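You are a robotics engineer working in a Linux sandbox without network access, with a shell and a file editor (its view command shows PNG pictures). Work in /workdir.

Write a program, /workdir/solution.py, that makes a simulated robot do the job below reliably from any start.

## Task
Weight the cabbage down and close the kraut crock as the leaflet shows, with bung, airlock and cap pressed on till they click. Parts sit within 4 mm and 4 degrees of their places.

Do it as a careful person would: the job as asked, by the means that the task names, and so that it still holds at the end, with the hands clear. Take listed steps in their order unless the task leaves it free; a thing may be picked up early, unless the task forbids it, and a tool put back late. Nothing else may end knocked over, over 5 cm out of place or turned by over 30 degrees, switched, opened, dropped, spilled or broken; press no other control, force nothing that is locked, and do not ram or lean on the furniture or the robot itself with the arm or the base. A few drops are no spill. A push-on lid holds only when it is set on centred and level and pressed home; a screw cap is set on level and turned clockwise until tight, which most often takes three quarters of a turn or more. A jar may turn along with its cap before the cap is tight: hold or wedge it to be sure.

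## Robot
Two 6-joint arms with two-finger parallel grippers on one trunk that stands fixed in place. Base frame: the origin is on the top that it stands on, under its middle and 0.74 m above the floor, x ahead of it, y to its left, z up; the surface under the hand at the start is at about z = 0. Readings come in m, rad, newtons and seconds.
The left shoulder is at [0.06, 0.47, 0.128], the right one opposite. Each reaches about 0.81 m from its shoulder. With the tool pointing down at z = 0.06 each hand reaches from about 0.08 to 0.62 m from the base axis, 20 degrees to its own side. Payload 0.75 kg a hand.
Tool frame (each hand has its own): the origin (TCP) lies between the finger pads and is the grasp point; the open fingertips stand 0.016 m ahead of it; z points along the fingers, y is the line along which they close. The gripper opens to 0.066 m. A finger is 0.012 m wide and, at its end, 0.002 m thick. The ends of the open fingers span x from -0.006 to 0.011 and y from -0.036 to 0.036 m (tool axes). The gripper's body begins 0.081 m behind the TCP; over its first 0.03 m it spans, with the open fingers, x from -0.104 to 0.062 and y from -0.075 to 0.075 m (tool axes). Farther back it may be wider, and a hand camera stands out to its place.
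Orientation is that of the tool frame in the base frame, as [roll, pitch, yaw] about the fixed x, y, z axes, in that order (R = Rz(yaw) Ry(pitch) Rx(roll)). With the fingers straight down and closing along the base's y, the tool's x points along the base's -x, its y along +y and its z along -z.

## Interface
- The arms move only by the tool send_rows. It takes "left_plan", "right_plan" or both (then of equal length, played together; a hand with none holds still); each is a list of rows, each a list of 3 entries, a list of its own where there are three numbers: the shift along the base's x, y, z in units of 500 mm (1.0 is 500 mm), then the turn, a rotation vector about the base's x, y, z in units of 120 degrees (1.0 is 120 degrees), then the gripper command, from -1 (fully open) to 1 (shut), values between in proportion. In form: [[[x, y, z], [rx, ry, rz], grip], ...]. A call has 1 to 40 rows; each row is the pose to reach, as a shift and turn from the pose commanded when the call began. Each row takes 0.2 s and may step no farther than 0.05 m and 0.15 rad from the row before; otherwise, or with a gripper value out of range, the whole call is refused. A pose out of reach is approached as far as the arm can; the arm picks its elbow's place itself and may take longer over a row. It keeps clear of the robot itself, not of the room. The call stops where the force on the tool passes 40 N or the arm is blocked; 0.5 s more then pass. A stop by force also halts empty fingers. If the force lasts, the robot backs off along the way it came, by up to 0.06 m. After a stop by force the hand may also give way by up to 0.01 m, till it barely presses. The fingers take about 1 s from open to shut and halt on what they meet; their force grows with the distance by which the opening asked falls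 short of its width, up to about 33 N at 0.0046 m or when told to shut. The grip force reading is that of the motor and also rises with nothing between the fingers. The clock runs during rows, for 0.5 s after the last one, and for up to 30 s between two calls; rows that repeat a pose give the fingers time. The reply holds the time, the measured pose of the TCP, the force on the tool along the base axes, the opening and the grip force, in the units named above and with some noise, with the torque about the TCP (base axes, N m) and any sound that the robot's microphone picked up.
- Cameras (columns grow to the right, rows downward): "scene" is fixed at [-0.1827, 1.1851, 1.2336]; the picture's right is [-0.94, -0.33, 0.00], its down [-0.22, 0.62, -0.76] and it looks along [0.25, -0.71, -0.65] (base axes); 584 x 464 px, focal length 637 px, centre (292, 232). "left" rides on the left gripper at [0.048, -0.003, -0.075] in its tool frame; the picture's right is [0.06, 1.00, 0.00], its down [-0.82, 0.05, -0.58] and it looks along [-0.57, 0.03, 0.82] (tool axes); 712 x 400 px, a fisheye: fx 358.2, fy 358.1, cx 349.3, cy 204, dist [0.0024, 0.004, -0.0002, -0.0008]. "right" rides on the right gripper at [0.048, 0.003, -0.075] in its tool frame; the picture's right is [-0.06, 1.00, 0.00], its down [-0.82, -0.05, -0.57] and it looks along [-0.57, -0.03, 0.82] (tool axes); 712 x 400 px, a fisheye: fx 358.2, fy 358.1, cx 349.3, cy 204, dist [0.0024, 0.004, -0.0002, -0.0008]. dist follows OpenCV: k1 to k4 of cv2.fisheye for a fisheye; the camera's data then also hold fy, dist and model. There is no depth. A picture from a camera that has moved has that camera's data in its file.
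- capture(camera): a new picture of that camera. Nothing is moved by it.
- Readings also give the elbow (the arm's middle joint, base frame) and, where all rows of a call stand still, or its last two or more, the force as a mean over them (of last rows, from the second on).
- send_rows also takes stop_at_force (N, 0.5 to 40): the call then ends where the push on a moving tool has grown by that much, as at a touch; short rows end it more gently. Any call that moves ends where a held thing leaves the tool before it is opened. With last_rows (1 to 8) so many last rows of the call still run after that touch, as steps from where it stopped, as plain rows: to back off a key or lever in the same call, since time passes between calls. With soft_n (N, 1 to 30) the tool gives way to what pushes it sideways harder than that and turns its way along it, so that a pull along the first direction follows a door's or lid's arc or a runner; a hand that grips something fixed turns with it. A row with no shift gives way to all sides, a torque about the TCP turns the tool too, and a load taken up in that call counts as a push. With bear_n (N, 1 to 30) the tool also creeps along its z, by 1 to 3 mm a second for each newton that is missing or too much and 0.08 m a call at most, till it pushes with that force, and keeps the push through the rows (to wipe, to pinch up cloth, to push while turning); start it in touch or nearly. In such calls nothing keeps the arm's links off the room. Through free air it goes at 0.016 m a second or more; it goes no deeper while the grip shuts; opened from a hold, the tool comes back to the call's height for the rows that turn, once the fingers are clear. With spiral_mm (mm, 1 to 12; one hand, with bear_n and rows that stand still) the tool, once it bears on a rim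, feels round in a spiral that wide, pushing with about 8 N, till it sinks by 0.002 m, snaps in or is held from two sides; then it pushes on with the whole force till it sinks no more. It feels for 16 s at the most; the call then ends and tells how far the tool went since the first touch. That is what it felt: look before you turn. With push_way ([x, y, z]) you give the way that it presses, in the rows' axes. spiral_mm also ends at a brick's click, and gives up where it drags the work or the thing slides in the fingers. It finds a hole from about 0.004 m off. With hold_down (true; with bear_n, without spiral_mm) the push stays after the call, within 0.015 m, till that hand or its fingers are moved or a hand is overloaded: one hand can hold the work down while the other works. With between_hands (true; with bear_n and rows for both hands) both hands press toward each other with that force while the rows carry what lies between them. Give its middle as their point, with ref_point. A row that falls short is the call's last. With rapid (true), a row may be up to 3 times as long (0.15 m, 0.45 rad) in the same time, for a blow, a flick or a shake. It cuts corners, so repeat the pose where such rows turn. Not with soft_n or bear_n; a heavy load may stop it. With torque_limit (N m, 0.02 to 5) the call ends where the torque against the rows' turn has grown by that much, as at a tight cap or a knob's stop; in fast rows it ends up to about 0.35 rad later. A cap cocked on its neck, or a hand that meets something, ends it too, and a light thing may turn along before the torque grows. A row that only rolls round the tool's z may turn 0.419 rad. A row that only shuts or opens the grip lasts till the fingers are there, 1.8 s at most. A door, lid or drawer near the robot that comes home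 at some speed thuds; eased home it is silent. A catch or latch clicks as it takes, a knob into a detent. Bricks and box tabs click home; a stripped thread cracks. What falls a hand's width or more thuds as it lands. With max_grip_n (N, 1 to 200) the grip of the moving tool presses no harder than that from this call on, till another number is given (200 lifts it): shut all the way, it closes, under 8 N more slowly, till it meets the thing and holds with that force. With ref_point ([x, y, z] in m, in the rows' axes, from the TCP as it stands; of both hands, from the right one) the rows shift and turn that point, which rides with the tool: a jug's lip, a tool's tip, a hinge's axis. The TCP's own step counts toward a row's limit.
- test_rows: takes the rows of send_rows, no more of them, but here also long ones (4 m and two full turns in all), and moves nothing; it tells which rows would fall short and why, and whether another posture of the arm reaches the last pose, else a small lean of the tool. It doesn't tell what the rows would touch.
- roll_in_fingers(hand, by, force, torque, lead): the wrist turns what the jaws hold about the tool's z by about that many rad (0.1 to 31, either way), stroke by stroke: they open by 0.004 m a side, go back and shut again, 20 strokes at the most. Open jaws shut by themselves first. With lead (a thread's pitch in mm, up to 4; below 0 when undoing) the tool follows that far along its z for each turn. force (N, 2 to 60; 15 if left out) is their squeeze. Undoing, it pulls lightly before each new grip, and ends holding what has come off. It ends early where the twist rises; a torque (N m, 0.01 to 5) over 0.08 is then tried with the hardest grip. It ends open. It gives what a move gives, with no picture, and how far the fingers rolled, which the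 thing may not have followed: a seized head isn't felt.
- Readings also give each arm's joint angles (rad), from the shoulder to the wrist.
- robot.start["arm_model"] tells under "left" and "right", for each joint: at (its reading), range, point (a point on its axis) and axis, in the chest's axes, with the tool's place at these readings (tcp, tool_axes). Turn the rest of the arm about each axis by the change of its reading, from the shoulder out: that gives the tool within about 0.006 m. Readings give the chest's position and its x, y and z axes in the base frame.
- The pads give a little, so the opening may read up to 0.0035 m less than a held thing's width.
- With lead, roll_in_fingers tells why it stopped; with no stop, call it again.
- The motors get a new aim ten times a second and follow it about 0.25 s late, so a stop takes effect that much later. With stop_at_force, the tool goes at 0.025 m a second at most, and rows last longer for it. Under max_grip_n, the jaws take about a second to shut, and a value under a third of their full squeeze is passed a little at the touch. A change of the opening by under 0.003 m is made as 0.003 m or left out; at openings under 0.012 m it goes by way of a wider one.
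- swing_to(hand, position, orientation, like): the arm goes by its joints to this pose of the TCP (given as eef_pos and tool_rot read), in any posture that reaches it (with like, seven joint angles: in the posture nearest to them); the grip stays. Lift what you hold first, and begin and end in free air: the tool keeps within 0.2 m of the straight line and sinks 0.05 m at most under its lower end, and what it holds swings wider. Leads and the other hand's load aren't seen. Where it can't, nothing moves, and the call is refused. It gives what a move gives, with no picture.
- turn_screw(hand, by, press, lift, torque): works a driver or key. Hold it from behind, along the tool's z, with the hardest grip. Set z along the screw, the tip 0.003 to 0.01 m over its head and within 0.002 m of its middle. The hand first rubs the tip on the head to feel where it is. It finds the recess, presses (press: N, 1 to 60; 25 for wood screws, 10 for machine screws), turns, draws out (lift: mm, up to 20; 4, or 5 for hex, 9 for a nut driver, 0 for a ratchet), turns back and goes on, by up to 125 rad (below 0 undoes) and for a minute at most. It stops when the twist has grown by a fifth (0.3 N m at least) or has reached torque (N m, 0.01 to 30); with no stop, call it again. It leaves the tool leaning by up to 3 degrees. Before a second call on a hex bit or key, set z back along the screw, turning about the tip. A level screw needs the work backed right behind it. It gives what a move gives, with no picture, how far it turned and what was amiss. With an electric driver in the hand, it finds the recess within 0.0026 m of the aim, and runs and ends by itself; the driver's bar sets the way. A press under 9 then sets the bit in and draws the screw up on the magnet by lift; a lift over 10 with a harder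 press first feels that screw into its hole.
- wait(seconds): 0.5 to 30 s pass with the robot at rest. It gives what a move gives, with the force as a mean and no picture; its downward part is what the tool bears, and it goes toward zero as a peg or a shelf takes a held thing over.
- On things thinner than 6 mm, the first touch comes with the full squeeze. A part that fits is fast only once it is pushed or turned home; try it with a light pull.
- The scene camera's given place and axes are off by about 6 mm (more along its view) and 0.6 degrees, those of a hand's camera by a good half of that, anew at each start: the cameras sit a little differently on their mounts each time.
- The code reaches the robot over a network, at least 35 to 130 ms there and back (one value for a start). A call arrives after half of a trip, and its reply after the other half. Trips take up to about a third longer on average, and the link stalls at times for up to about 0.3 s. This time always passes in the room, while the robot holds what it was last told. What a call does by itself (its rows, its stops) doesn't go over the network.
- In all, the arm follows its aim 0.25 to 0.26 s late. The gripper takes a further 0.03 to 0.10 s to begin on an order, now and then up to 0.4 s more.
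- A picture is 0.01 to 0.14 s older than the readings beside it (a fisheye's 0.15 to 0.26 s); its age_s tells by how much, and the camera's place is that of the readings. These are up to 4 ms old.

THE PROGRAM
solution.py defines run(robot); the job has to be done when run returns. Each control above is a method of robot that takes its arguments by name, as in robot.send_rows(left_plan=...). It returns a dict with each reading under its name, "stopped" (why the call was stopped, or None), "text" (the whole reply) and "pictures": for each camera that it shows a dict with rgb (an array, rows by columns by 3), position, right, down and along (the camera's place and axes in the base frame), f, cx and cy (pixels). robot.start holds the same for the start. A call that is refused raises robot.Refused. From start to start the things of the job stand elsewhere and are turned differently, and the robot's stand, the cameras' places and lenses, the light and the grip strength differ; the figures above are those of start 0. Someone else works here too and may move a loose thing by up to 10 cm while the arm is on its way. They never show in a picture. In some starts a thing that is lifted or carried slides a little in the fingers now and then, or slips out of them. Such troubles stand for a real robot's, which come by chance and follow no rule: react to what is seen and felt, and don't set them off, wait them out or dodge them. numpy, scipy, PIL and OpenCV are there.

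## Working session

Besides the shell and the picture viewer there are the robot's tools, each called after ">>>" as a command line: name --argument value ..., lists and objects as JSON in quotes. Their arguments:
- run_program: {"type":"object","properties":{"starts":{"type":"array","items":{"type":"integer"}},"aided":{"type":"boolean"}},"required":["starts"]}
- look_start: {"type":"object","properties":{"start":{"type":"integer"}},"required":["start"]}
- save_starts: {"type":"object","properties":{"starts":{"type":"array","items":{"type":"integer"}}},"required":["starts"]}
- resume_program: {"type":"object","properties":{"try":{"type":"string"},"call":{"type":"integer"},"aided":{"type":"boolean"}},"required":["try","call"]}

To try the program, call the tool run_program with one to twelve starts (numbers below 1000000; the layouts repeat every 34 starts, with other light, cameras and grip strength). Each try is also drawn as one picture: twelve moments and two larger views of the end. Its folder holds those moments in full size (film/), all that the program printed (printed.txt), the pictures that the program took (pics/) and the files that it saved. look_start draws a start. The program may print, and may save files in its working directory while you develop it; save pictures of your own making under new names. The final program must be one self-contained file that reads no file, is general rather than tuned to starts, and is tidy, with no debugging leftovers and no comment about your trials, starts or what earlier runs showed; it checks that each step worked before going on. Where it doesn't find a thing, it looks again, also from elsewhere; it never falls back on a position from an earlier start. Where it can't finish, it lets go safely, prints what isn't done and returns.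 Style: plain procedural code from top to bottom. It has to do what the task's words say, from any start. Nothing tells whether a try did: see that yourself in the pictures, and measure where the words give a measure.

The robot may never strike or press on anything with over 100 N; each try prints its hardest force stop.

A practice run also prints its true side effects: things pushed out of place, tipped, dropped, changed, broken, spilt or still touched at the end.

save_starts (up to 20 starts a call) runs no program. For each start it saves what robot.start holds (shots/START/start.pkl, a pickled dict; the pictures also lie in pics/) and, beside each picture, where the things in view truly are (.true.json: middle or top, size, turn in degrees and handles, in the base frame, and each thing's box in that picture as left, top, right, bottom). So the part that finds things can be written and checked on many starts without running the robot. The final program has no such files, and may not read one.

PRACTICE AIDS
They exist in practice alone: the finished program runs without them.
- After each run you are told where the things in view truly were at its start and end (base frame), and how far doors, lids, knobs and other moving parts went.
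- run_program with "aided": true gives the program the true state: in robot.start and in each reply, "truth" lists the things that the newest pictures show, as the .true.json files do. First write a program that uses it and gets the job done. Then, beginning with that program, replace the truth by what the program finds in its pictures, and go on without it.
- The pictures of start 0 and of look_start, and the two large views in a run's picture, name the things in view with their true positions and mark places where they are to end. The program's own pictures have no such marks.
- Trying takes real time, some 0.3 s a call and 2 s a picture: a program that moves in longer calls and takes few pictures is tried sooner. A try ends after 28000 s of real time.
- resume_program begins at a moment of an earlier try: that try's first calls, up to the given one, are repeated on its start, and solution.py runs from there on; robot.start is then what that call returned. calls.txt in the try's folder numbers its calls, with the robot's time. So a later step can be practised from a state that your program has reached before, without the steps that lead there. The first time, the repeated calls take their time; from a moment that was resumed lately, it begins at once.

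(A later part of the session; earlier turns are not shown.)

>>> run_program --starts '[348,349,350,351,352,353,354,356,357,358,360,371]' --aided false

```text
start 348: the program ran to its end; ended at 899 s after 422 calls; force stops 0; side effects: none; picture: runs/031_start348/film.png
truly, at the start (base frame, m): kraut crock middle [0.261, -0.012, 0.066], turned -88.0 degrees; wooden follower middle [0.247, 0.198, 0.022], turned 11.0 degrees; half weight middle [0.426, 0.349, 0.017], turned 92.0 degrees; half weight middle [0.086, 0.222, 0.017], turned -177.0 degrees; rubber gasket middle [0.432, 0.182, 0.018], turned -78.0 degrees; crock lid middle [0.176, -0.216, 0.019], turned 103.0 degrees; red float middle [0.31, -0.289, 0.017], turned 168.0 degrees; rubber bung middle [0.459, -0.073, 0.014], turned -169.0 degrees; airlock middle [0.247, -0.377, 0.018], turned 92.0 degrees; airlock cap middle [0.332, -0.384, 0.007], turned -53.0 degrees; ring rest middle [0.432, 0.182, 0.008], turned -78.0 degrees; drying block middle [0.405, -0.165, 0.015], turned -90.0 degrees; leaflet middle [0.649, -0.086, 0.133], turned -94.0 degrees
truly, at the end (base frame, m): kraut crock middle [0.261, -0.012, 0.066], turned -88.0 degrees; rubber gasket middle [0.261, -0.011, 0.124], turned -153.0 degrees; crock lid middle [0.261, -0.012, 0.138], turned -16.0 degrees; red float middle [0.261, -0.012, 0.207], turned 93.0 degrees; rubber bung middle [0.261, -0.012, 0.156], turned -140.0 degrees; airlock middle [0.261, -0.012, 0.189], turned -75.0 degrees; airlock cap middle [0.261, -0.012, 0.227], turned 179.0 degrees; cabbage middle [0.3, 0.565, 0.068], turned -70.0 degrees; pickling salt box middle [0.3, -0.55, 0.055], turned -98.0 degrees; kraut tamper middle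 [0.48, -0.52, 0.127], turned -90.0 degrees; cabbage middle [0.5, 0.545, 0.068], turned 50.0 degrees

start 349: the program ran to its end; ended at 1085 s after 483 calls; force stops 0; side effects: none; picture: runs/031_start349/film.png
truly, at the start (base frame, m): kraut crock middle [0.233, -0.007, 0.066], turned -112.0 degrees; wooden follower middle [0.188, 0.22, 0.022], turned -88.0 degrees; half weight middle [0.222, 0.371, 0.017], turned -156.0 degrees; half weight middle [0.438, 0.381, 0.017], turned 172.0 degrees; rubber gasket middle [0.423, 0.146, 0.018], turned -90.0 degrees; crock lid middle [0.171, -0.253, 0.019], turned -146.0 degrees; red float middle [0.378, -0.294, 0.017], turned -164.0 degrees; rubber bung middle [0.457, -0.109, 0.014], turned 162.0 degrees; airlock middle [0.446, -0.002, 0.018], turned -111.0 degrees; airlock cap middle [0.516, -0.279, 0.007], turned -135.0 degrees; ring rest middle [0.423, 0.146, 0.008], turned -90.0 degrees; pickling salt box middle [0.3, -0.55, 0.055], turned -98.0 degrees; kraut tamper middle [0.48, -0.52, 0.127], turned -90.0 degrees; leaflet middle [0.638, 0.041, 0.133], turned -84.0 degrees; drying block middle [0.413, -0.177, 0.015], turned -90.0 degrees; cabbage middle [0.3, 0.565, 0.068], turned -70.0 degrees
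truly, at the end (base frame, m): kraut crock middle [0.288, 0.012, 0.066], turned -114.0 degrees; rubber gasket middle [0.288, 0.012, 0.124], turned -121.0 degrees; crock lid middle [0.287, 0.011, 0.138], turned 19.0 degrees; red float middle [0.286, 0.011, 0.207], turned 135.0 degrees; rubber bung middle [0.287, 0.011, 0.156], turned 176.0 degrees; airlock middle [0.287, 0.011, 0.189], turned 60.0 degrees; airlock cap middle [0.287, 0.011, 0.227], turned -166.0 degrees; cabbage middle [0.3, 0.565, 0.068], turned -70.0 degrees; pickling salt box middle [0.3, -0.55, 0.055], turned -98.0 degrees; kraut tamper middle [0.48, -0.52, 0.127], turned -90.0 degrees; cabbage middle [0.5, 0.545, 0.068], turned 50.0 degrees
Looking round: the crock is not where it was.

start 350: the program ran to its end; ended at 1084 s after 471 calls; force stops 0; side effects: none; picture: runs/031_start350/film.png
truly, at the start (base frame, m): kraut crock middle [0.208, 0.026, 0.066], turned 97.0 degrees; wooden follower middle [0.18, 0.249, 0.022], turned -164.0 degrees; half weight middle [0.244, 0.393, 0.017], turned -3.0 degrees; half weight middle [0.478, 0.317, 0.017], turned -84.0 degrees; rubber gasket middle [0.347, 0.233, 0.018], turned -92.0 degrees; crock lid middle [0.278, -0.175, 0.019], turned -90.0 degrees; red float middle [0.152, -0.202, 0.017], turned 30.0 degrees; rubber bung middle [0.473, -0.248, 0.014], turned -160.0 degrees; airlock middle [0.402, -0.304, 0.018], turned 39.0 degrees; airlock cap middle [0.213, -0.404, 0.007], turned -66.0 degrees; drying block middle [0.405, -0.165, 0.015], turned -90.0 degrees; ring rest middle [0.347, 0.233, 0.008], turned -92.0 degrees; leaflet middle [0.652, -0.002, 0.133], turned -92.0 degrees
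truly, at the end (base frame, m): kraut crock middle [0.147, 0.012, 0.066], turned 97.0 degrees; rubber gasket middle [0.147, 0.013, 0.124], turned 163.0 degrees; crock lid middle [0.147, 0.012, 0.138], turned -123.0 degrees; red float middle [0.147, 0.011, 0.207], turned -15.0 degrees; rubber bung middle [0.147, 0.012, 0.156], turned 5.0 degrees; airlock middle [0.147, 0.012, 0.189], turned -45.0 degrees; airlock cap middle [0.147, 0.012, 0.227], turned -172.0 degrees; cabbage middle [0.3, 0.565, 0.068], turned -70.0 degrees; pickling salt box middle [0.3, -0.55, 0.055], turned -98.0 degrees; kraut tamper middle [0.48, -0.52, 0.127], turned -90.0 degrees; cabbage middle [0.5, 0.545, 0.068], turned 50.0 degrees
Looking round: the crock is not where it was.

start 351: the program ran to its end; ended at 1106 s after 480 calls; force stops 0; side effects: none; picture: runs/031_start351/film.png
truly, at the start (base frame, m): kraut crock middle [0.271, -0.009, 0.066], turned -93.0 degrees; wooden follower middle [0.227, 0.176, 0.022], turned -107.0 degrees; half weight middle [0.244, 0.383, 0.017], turned -43.0 degrees; half weight middle [0.455, 0.339, 0.017], turned 134.0 degrees; rubber gasket middle [0.426, 0.177, 0.018], turned -89.0 degrees; crock lid middle [0.176, -0.201, 0.019], turned 176.0 degrees; red float middle [0.222, -0.413, 0.017], turned 93.0 degrees; rubber bung middle [0.413, 0.02, 0.014], turned -130.0 degrees; airlock middle [0.252, -0.333, 0.018], turned -113.0 degrees; airlock cap middle [0.393, -0.348, 0.007], turned -44.0 degrees; ring rest middle [0.426, 0.177, 0.008], turned -89.0 degrees; pickling salt box middle [0.3, -0.55, 0.055], turned -98.0 degrees; kraut tamper middle [0.48, -0.52, 0.127], turned -90.0 degrees; drying block middle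 [0.405, -0.165, 0.015], turned -90.0 degrees; leaflet middle [0.626, -0.092, 0.133], turned -88.0 degrees
truly, at the end (base frame, m): kraut crock middle [0.193, 0.027, 0.066], turned -94.0 degrees; rubber gasket middle [0.194, 0.027, 0.124], turned -164.0 degrees; crock lid middle [0.194, 0.027, 0.138], turned -41.0 degrees; red float middle [0.194, 0.028, 0.207], turned -25.0 degrees; rubber bung middle [0.194, 0.027, 0.156], turned -175.0 degrees; airlock middle [0.194, 0.027, 0.189], turned -60.0 degrees; airlock cap middle [0.194, 0.027, 0.227], turned -118.0 degrees; cabbage middle [0.3, 0.565, 0.068], turned -70.0 degrees; pickling salt box middle [0.3, -0.55, 0.055], turned -98.0 degrees; kraut tamper middle [0.48, -0.52, 0.127], turned -90.0 degrees; cabbage middle [0.5, 0.545, 0.068], turned 50.0 degrees
Looking round: the crock is not where it was.

start 352: the program ran to its end; ended at 959 s after 420 calls; force stops 0; side effects: none; picture: runs/031_start352/film.png
truly, at the start (base frame, m): kraut crock middle [0.248, -0.002, 0.066], turned -92.0 degrees; wooden follower middle [0.188, 0.155, 0.022], turned -178.0 degrees; half weight middle [0.118, 0.321, 0.017], turned 85.0 degrees; half weight middle [0.415, 0.354, 0.017], turned 120.0 degrees; rubber gasket middle [0.397, 0.184, 0.018], turned -91.0 degrees; crock lid middle [0.149, -0.302, 0.019], turned 30.0 degrees; red float middle [0.338, -0.355, 0.017], turned -179.0 degrees; rubber bung middle [0.329, -0.292, 0.014], turned 34.0 degrees; airlock middle [0.422, -0.046, 0.018], turned 43.0 degrees; airlock cap middle [0.319, -0.229, 0.007], turned -160.0 degrees; ring rest middle [0.397, 0.184, 0.008], turned -91.0 degrees; drying block middle [0.405, -0.165, 0.015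], turned -90.0 degrees; leaflet middle [0.63, -0.107, 0.133], turned -83.0 degrees
truly, at the end (base frame, m): kraut crock middle [0.248, -0.002, 0.066], turned -92.0 degrees; crock lid middle [0.248, -0.002, 0.138], turned -76.0 degrees; red float middle [0.248, -0.001, 0.207], turned -42.0 degrees; rubber bung middle [0.248, -0.002, 0.156], turned -60.0 degrees; airlock middle [0.248, -0.002, 0.189], turned -60.0 degrees; airlock cap middle [0.248, -0.002, 0.227], turned 51.0 degrees; cabbage middle [0.3, 0.565, 0.068], turned -70.0 degrees; pickling salt box middle [0.3, -0.55, 0.055], turned -98.0 degrees; kraut tamper middle [0.48, -0.52, 0.127], turned -90.0 degrees; cabbage middle [0.5, 0.545, 0.068], turned 50.0 degrees

start 353: the program ran to its end; ended at 943 s after 438 calls; force stops 0; side effects: none; picture: runs/031_start353/film.png
truly, at the start (base frame, m): kraut crock middle [0.256, 0.001, 0.066], turned -92.0 degrees; wooden follower middle [0.248, 0.171, 0.022], turned -93.0 degrees; half weight middle [0.093, 0.196, 0.017], turned 139.0 degrees; half weight middle [0.31, 0.347, 0.017], turned -39.0 degrees; rubber gasket middle [0.439, 0.159, 0.018], turned -90.0 degrees; crock lid middle [0.157, -0.285, 0.019], turned 69.0 degrees; red float middle [0.39, -0.067, 0.017], turned -87.0 degrees; rubber bung middle [0.463, -0.231, 0.014], turned -163.0 degrees; airlock middle [0.443, -0.047, 0.018], turned 48.0 degrees; airlock cap middle [0.474, -0.146, 0.007], turned 74.0 degrees; ring rest middle [0.439, 0.159, 0.008], turned -90.0 degrees; drying block middle [0.405, -0.165, 0.015], turned -90.0 degrees; leaflet middle [0.637, -0.022, 0.133], turned -92.0 degrees; cabbage middle [0.3, 0.565, 0.068], turned -70.0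 degrees
truly, at the end (base frame, m): kraut crock middle [0.256, 0.001, 0.066], turned -92.0 degrees; rubber gasket middle [0.255, 0.001, 0.124], turned -135.0 degrees; crock lid middle [0.256, 0.001, 0.138], turned -18.0 degrees; red float middle [0.256, -0.001, 0.207], turned -95.0 degrees; rubber bung middle [0.256, 0.001, 0.156], turned -14.0 degrees; airlock middle [0.256, 0.001, 0.189], turned -60.0 degrees; airlock cap middle [0.256, 0.001, 0.227], turned 180.0 degrees; cabbage middle [0.3, 0.565, 0.068], turned -70.0 degrees; pickling salt box middle [0.3, -0.55, 0.055], turned -98.0 degrees; kraut tamper middle [0.48, -0.52, 0.127], turned -90.0 degrees; cabbage middle [0.5, 0.545, 0.068], turned 50.0 degrees

start 354: the program ran to its end; ended at 978 s after 425 calls; force stops 0; side effects: none; picture: runs/031_start354/film.png
truly, at the start (base frame, m): kraut crock middle [0.28, -0.1, 0.066], turned -90.0 degrees; wooden follower middle [0.168, 0.099, 0.022], turned 47.0 degrees; half weight middle [0.26, 0.25, 0.017], turned 169.0 degrees; half weight middle [0.5, 0.233, 0.017], turned 116.0 degrees; rubber gasket middle [0.42, 0.055, 0.018], turned -90.0 degrees; crock lid middle [0.139, -0.293, 0.019], turned -93.0 degrees; red float middle [0.333, -0.297, 0.017], turned -153.0 degrees; rubber bung middle [0.27, -0.414, 0.014], turned -109.0 degrees; airlock middle [0.477, -0.26, 0.018], turned 81.0 degrees; airlock cap middle [0.456, -0.406, 0.007], turned -51.0 degrees; kraut tamper middle [0.48, -0.62, 0.127], turned -90.0 degrees; ring rest middle [0.42, 0.055, 0.008], turned -90.0 degrees; pickling salt box middle [0.3, -0.65, 0.055], turned -98.0 degrees; drying block middle [0.405, -0.265, 0.015], turned -90.0 degrees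; leaflet middle [0.632, -0.083, 0.133], turned -84.0 degrees; cabbage middle [0.5, 0.445, 0.068], turned 50.0 degrees
truly, at the end (base frame, m): kraut crock middle [0.28, -0.1, 0.066], turned -90.0 degrees; rubber gasket middle [0.28, -0.1, 0.124], turned -106.0 degrees; crock lid middle [0.281, -0.101, 0.138], turned 103.0 degrees; red float middle [0.281, -0.099, 0.207], turned 161.0 degrees; rubber bung middle [0.281, -0.101, 0.156], turned 149.0 degrees; airlock middle [0.281, -0.101, 0.189], turned -75.0 degrees; airlock cap middle [0.281, -0.101, 0.227], turned 107.0 degrees; cabbage middle [0.3, 0.465, 0.068], turned -70.0 degrees; pickling salt box middle [0.3, -0.65, 0.055], turned -98.0 degrees; cabbage middle [0.5, 0.445, 0.068], turned 50.0 degrees; kraut tamper middle [0.48, -0.62, 0.127], turned -90.0 degrees; drying block middle [0.405, -0.265, 0.015], turned -90.0 degrees

start 356: the program ran to its end; ended at 912 s after 424 calls; force stops 0; side effects: none; picture: runs/031_start356/film.png
truly, at the start (base frame, m): kraut crock middle [0.203, -0.012, 0.066], turned -85.0 degrees; wooden follower middle [0.204, 0.205, 0.022], turned -108.0 degrees; half weight middle [0.045, 0.192, 0.017], turned -104.0 degrees; half weight middle [0.279, 0.362, 0.017], turned 12.0 degrees; rubber gasket middle [0.39, 0.105, 0.018], turned -108.0 degrees; crock lid middle [0.087, -0.223, 0.019], turned 53.0 degrees; red float middle [0.317, -0.241, 0.017], turned -171.0 degrees; rubber bung middle [0.268, -0.178, 0.014], turned 82.0 degrees; airlock middle [0.451, -0.196, 0.018], turned -90.0 degrees; airlock cap middle [0.251, -0.409, 0.007], turned 57.0 degrees; kraut tamper middle [0.43, -0.52, 0.127], turned -90.0 degrees; pickling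 salt box middle [0.25, -0.55, 0.055], turned -98.0 degrees; ring rest middle [0.39, 0.105, 0.008], turned -108.0 degrees; leaflet middle [0.601, -0.028, 0.133], turned -90.0 degrees; drying block middle [0.37, -0.143, 0.015], turned -55.0 degrees
truly, at the end (base frame, m): kraut crock middle [0.203, -0.012, 0.066], turned -85.0 degrees; rubber gasket middle [0.203, -0.012, 0.124], turned -169.0 degrees; crock lid middle [0.203, -0.011, 0.138], turned -78.0 degrees; red float middle [0.203, -0.012, 0.207], turned 115.0 degrees; rubber bung middle [0.203, -0.011, 0.156], turned 46.0 degrees; airlock middle [0.203, -0.011, 0.189], turned -61.0 degrees; airlock cap middle [0.203, -0.011, 0.227], turned -63.0 degrees; cabbage middle [0.25, 0.565, 0.068], turned -70.0 degrees; pickling salt box middle [0.25, -0.55, 0.055], turned -98.0 degrees; kraut tamper middle [0.43, -0.52, 0.127], turned -90.0 degrees; cabbage middle [0.45, 0.545, 0.068], turned 50.0 degrees

start 357: the program ran to its end; ended at 960 s after 417 calls; force stops 0; side effects: none; picture: runs/031_start357/film.png
truly, at the start (base frame, m): kraut crock middle [0.255, -0.02, 0.066], turned -81.0 degrees; wooden follower middle [0.182, 0.196, 0.022], turned 52.0 degrees; half weight middle [0.297, 0.384, 0.017], turned -175.0 degrees; half weight middle [0.53, 0.351, 0.017], turned -59.0 degrees; rubber gasket middle [0.405, 0.187, 0.018], turned -86.0 degrees; crock lid middle [0.13, -0.212, 0.019], turned 176.0 degrees; red float middle [0.408, -0.416, 0.017], turned 26.0 degrees; rubber bung middle [0.393, -0.31, 0.014], turned 108.0 degrees; airlock middle [0.435, -0.009, 0.018], turned 130.0 degrees; airlock cap middle [0.205, -0.351, 0.007], turned -122.0 degrees;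 ring rest middle [0.405, 0.187, 0.008], turned -86.0 degrees; pickling salt box middle [0.3, -0.55, 0.055], turned -98.0 degrees; kraut tamper middle [0.48, -0.52, 0.127], turned -90.0 degrees; drying block middle [0.423, -0.122, 0.015], turned -74.0 degrees; leaflet middle [0.607, -0.125, 0.133], turned -90.0 degrees; cabbage middle [0.3, 0.565, 0.068], turned -70.0 degrees
truly, at the end (base frame, m): kraut crock middle [0.255, -0.02, 0.066], turned -81.0 degrees; rubber gasket middle [0.256, -0.02, 0.124], turned -131.0 degrees; crock lid middle [0.256, -0.02, 0.138], turned 52.0 degrees; red float middle [0.257, -0.02, 0.207], turned -142.0 degrees; rubber bung middle [0.256, -0.02, 0.156], turned 47.0 degrees; airlock middle [0.256, -0.02, 0.189], turned -60.0 degrees; airlock cap middle [0.256, -0.02, 0.227], turned 88.0 degrees; cabbage middle [0.3, 0.565, 0.068], turned -70.0 degrees; pickling salt box middle [0.3, -0.55, 0.055], turned -98.0 degrees; kraut tamper middle [0.48, -0.52, 0.127], turned -90.0 degrees; cabbage middle [0.5, 0.545, 0.068], turned 50.0 degrees

start 358: the program ran to its end; ended at 898 s after 405 calls; force stops 0; side effects: none; picture: runs/031_start358/film.png
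truly, at the start (base frame, m): kraut crock middle [0.222, -0.098, 0.066], turned 0.0 degrees; wooden follower middle [0.176, 0.063, 0.022], turned 3.0 degrees; half weight middle [0.357, 0.263, 0.017], turned 18.0 degrees; half weight middle [0.096, 0.213, 0.017], turned 19.0 degrees; rubber gasket middle [0.41, 0.03, 0.018], turned -88.0 degrees; crock lid middle [0.183, -0.332, 0.019], turned -179.0 degrees; red float middle [0.37, -0.441, 0.017], turned -175.0 degrees; rubber bung middle [0.405, -0.182, 0.014], turned 176.0 degrees; airlock middle [0.32, -0.514, 0.018], turned -114.0 degrees; airlock cap middle [0.459, -0.431, 0.007], turned 104.0 degrees; cabbage middle [0.3, 0.465, 0.068], turned -70.0 degrees; pickling salt box middle [0.3, -0.65, 0.055], turned -98.0 degrees; cabbage middle [0.5, 0.445, 0.068], turned 50.0 degrees; kraut tamper middle [0.48, -0.62, 0.127], turned -90.0 degrees; drying block middle [0.405, -0.265, 0.015], turned -90.0 degrees
truly, at the end (base frame, m): kraut crock middle [0.222, -0.098, 0.066], turned 0.0 degrees; rubber gasket middle [0.222, -0.098, 0.124], turned -133.0 degrees; crock lid middle [0.222, -0.099, 0.138], turned 130.0 degrees; red float middle [0.221, -0.1, 0.207], turned 63.0 degrees; rubber bung middle [0.222, -0.099, 0.156], turned -48.0 degrees; airlock middle [0.222, -0.099, 0.189], turned -59.0 degrees; airlock cap middle [0.222, -0.099, 0.227], turned 31.0 degrees; cabbage middle [0.3, 0.465, 0.068], turned -70.0 degrees; pickling salt box middle [0.3, -0.65, 0.055], turned -98.0 degrees; cabbage middle [0.5, 0.445, 0.068], turned 50.0 degrees; kraut tamper middle [0.48, -0.62, 0.127], turned -90.0 degrees; drying block middle [0.405, -0.265, 0.015], turned -90.0 degrees

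start 360: the program ran to its end; ended at 1035 s after 451 calls; force stops 0; side effects: none; picture: runs/031_start360/film.png
truly, at the start (base frame, m): kraut crock middle [0.28, -0.1, 0.066], turned -90.0 degrees; wooden follower middle [0.178, 0.052, 0.022], turned -90.0 degrees; half weight middle [0.209, 0.247, 0.017], turned 153.0 degrees; half weight middle [0.474, 0.24, 0.017], turned -142.0 degrees; rubber gasket middle [0.403, 0.065, 0.018], turned -91.0 degrees; crock lid middle [0.183, -0.305, 0.019], turned 2.0 degrees; red float middle [0.292, -0.343, 0.017], turned -88.0 degrees; rubber bung middle [0.42, -0.18, 0.014], turned 53.0 degrees; airlock middle [0.466, -0.349, 0.018], turned -137.0 degrees; airlock cap middle [0.3, -0.271, 0.007], turned 107.0 degrees; cabbage middle [0.3, 0.465, 0.068], turned -70.0 degrees; pickling salt box middle [0.3, -0.65, 0.055], turned -98.0 degrees; cabbage middle [0.5, 0.445, 0.068], turned 50.0 degrees; kraut tamper middle [0.48, -0.62, 0.127], turned -90.0 degrees; drying block middle [0.405, -0.265, 0.015], turned -90.0 degrees
truly, at the end (base frame, m): kraut crock middle [0.28, -0.1, 0.066], turned -90.0 degrees; rubber gasket middle [0.281, -0.099, 0.124], turned -108.0 degrees; crock lid middle [0.28, -0.1, 0.138], turned -78.0 degrees; red float middle [0.28, -0.1, 0.207], turned 52.0 degrees; rubber bung middle [0.28, -0.1, 0.156], turned 67.0 degrees; airlock middle [0.28, -0.1, 0.189], turned -149.0 degrees; airlock cap middle [0.28, -0.1, 0.227], turned -169.0 degrees; cabbage middle [0.3, 0.465, 0.068], turned -70.0 degrees; pickling salt box middle [0.3, -0.65, 0.055], turned -98.0 degrees; cabbage middle [0.5, 0.445, 0.068], turned 50.0 degrees; kraut tamper middle [0.48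, -0.62, 0.127], turned -90.0 degrees; drying block middle [0.405, -0.265, 0.015], turned -90.0 degrees
Placing the weight 2: the weight 2 is not where it was.

start 371: the program ran to its end; ended at 927 s after 417 calls; force stops 0; side effects: none; picture: runs/031_start371/film.png
truly, at the start (base frame, m): kraut crock middle [0.269, -0.116, 0.066], turned -1.0 degrees; wooden follower middle [0.196, 0.053, 0.022], turned -4.0 degrees; half weight middle [0.225, 0.286, 0.017], turned -148.0 degrees; half weight middle [0.417, 0.259, 0.017], turned -23.0 degrees; rubber gasket middle [0.392, 0.075, 0.018], turned -108.0 degrees; crock lid middle [0.243, -0.351, 0.019], turned -67.0 degrees; red float middle [0.409, -0.149, 0.017], turned -92.0 degrees; rubber bung middle [0.395, -0.485, 0.014], turned -63.0 degrees; airlock middle [0.41, -0.085, 0.018], turned 144.0 degrees; airlock cap middle [0.382, -0.377, 0.007], turned -151.0 degrees; kraut tamper middle [0.48, -0.62, 0.127], turned -90.0 degrees; ring rest middle [0.392, 0.075, 0.008], turned -108.0 degrees; pickling salt box middle [0.3, -0.65, 0.055], turned -98.0 degrees; drying block middle [0.405, -0.265, 0.015], turned -90.0 degrees; cabbage middle [0.5, 0.445, 0.068], turned 50.0 degrees; cabbage middle [0.3, 0.465, 0.068], turned -70.0 degrees
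truly, at the end (base frame, m): kraut crock middle [0.269, -0.116, 0.066], turned -1.0 degrees; rubber gasket middle [0.27, -0.115, 0.124], turned -108.0 degrees; crock lid middle [0.269, -0.116, 0.138], turned 106.0 degrees; red float middle [0.269, -0.116, 0.207], turned -112.0 degrees; rubber bung middle [0.269, -0.116, 0.156], turned -106.0 degrees; airlock middle [0.269, -0.116, 0.189], turned -60.0 degrees; airlock cap middle [0.269, -0.116, 0.227], turned -91.0 degrees; cabbage middle [0.3, 0.465, 0.068], turned -70.0 degrees; pickling salt box middle [0.3, -0.65, 0.055], turned -98.0 degrees; cabbage middle [0.5, 0.445, 0.068], turned 50.0 degrees; kraut tamper middle [0.48, -0.62, 0.127], turned -90.0 degrees; drying block middle [0.405, -0.265, 0.015], turned -90.0 degrees
```

```bash
cd /workdir; export OMP_NUM_THREADS=1 OPENBLAS_NUM_THREADS=1; cat tools/inside.py; cmp solution.py old/clean_031.py && echo same; python tools/inside.py 031 "0.261,-0.012;0.288,0.012;0.147,0.012;0.193,0.027;0.248,-0.002;0.256,0.001;0.28,-0.1;0.203,-0.012;0.255,-0.02;0.222,-0.098;0.28,-0.1;0.269,-0.116"
```

```text
"""inside.py RUN x,y;x,y...  -> montage of the best view into each crock after both weights are in"""
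import sys,glob,json,cv2,numpy as np
run=sys.argv[1];xy=[tuple(map(float,p.split(','))) for p in sys.argv[2].split(';')]
tiles=[]
for d,(x,y) in zip(sorted(glob.glob(f'/workdir/runs/{run}_start*'),key=lambda s:int(s.split('start')[1])),xy):
    best=(-1,None)
    for f in sorted(glob.glob(d+'/pics/*.json')):
        if 'scene' in f: continue
        c=json.load(open(f));P=np.array(c['position']);R=np.array([c['right'],c['down'],c['along']])
        def proj(p):
            q=(p-P)@R.T;r=np.hypot(q[:,0],q[:,1]);return q[:,:2]*(np.arctan2(r,q[:,2])/r)[:,None]*c['f']+(c['cx'],c['cy'])
        v=P-(x,y,.095);el=np.degrees(np.arcsin(v[2]/np.linalg.norm(v)))
        if el<20 or np.linalg.norm(v)>.45: continue
        a=np.linspace(0,6.28,40);pts=np.vstack([np.c_[x+r*np.cos(a),y+r*np.sin(a),0*a+.095] for r in(.02,.03,.04)])
        u=proj(pts).astype(int)
        if u.min()<0 or u[:,0].max()>711 or u[:,1].max()>399: continue
        im=cv2.imread(f[:-5]+'.png');px=im[u[:,1],u[:,0]].astype(float)+5
        s=np.mean((px[:,2]/px[:,1]>1.3)&(px[:,2]<135)&(px[:,2]/px[:,0]>1.6))
        def red(z):
            w=np.clip(proj(np.c_[x+.068*np.cos(a),y+.068*np.sin(a),0*a+z]).astype(int),0,(711,399));g=cv2.dilate(((im[...,2]>1.7*im[...,1].astype(float))&(im[...,2]>110)).astype(np.uint8),np.ones((13,13)));return g[w[:,1],w[:,0]].mean()
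        s=(s>.2)*(min(s,.5)+2*red(.124)+int(f.split('/')[-1][:3])*2e-3)
        if s>best[0]:
            m=proj(np.array([[x,y,.1]]))[0];h=.11*c['f']/np.linalg.norm(v)
            M=np.array([[120/h,0,120-m[0]*120/h],[0,120/h,120-m[1]*120/h]]);best=(s,cv2.warpAffine(im,M,(240,240),flags=cv2.INTER_CUBIC),f)
    t=best[1];cv2.putText(t,d.split('start')[1]+' '+best[2].split('/')[-1][:-5],(3,14),0,.45,(255,255,0),1);tiles.append(t)
while len(tiles)%4: tiles.append(tiles[0]*0)
cv2.imwrite('/workdir/view/m.jpg',np.vstack([np.hstack(tiles[i:i+4]) for i in range(0,len(tiles),4)]))
same
```

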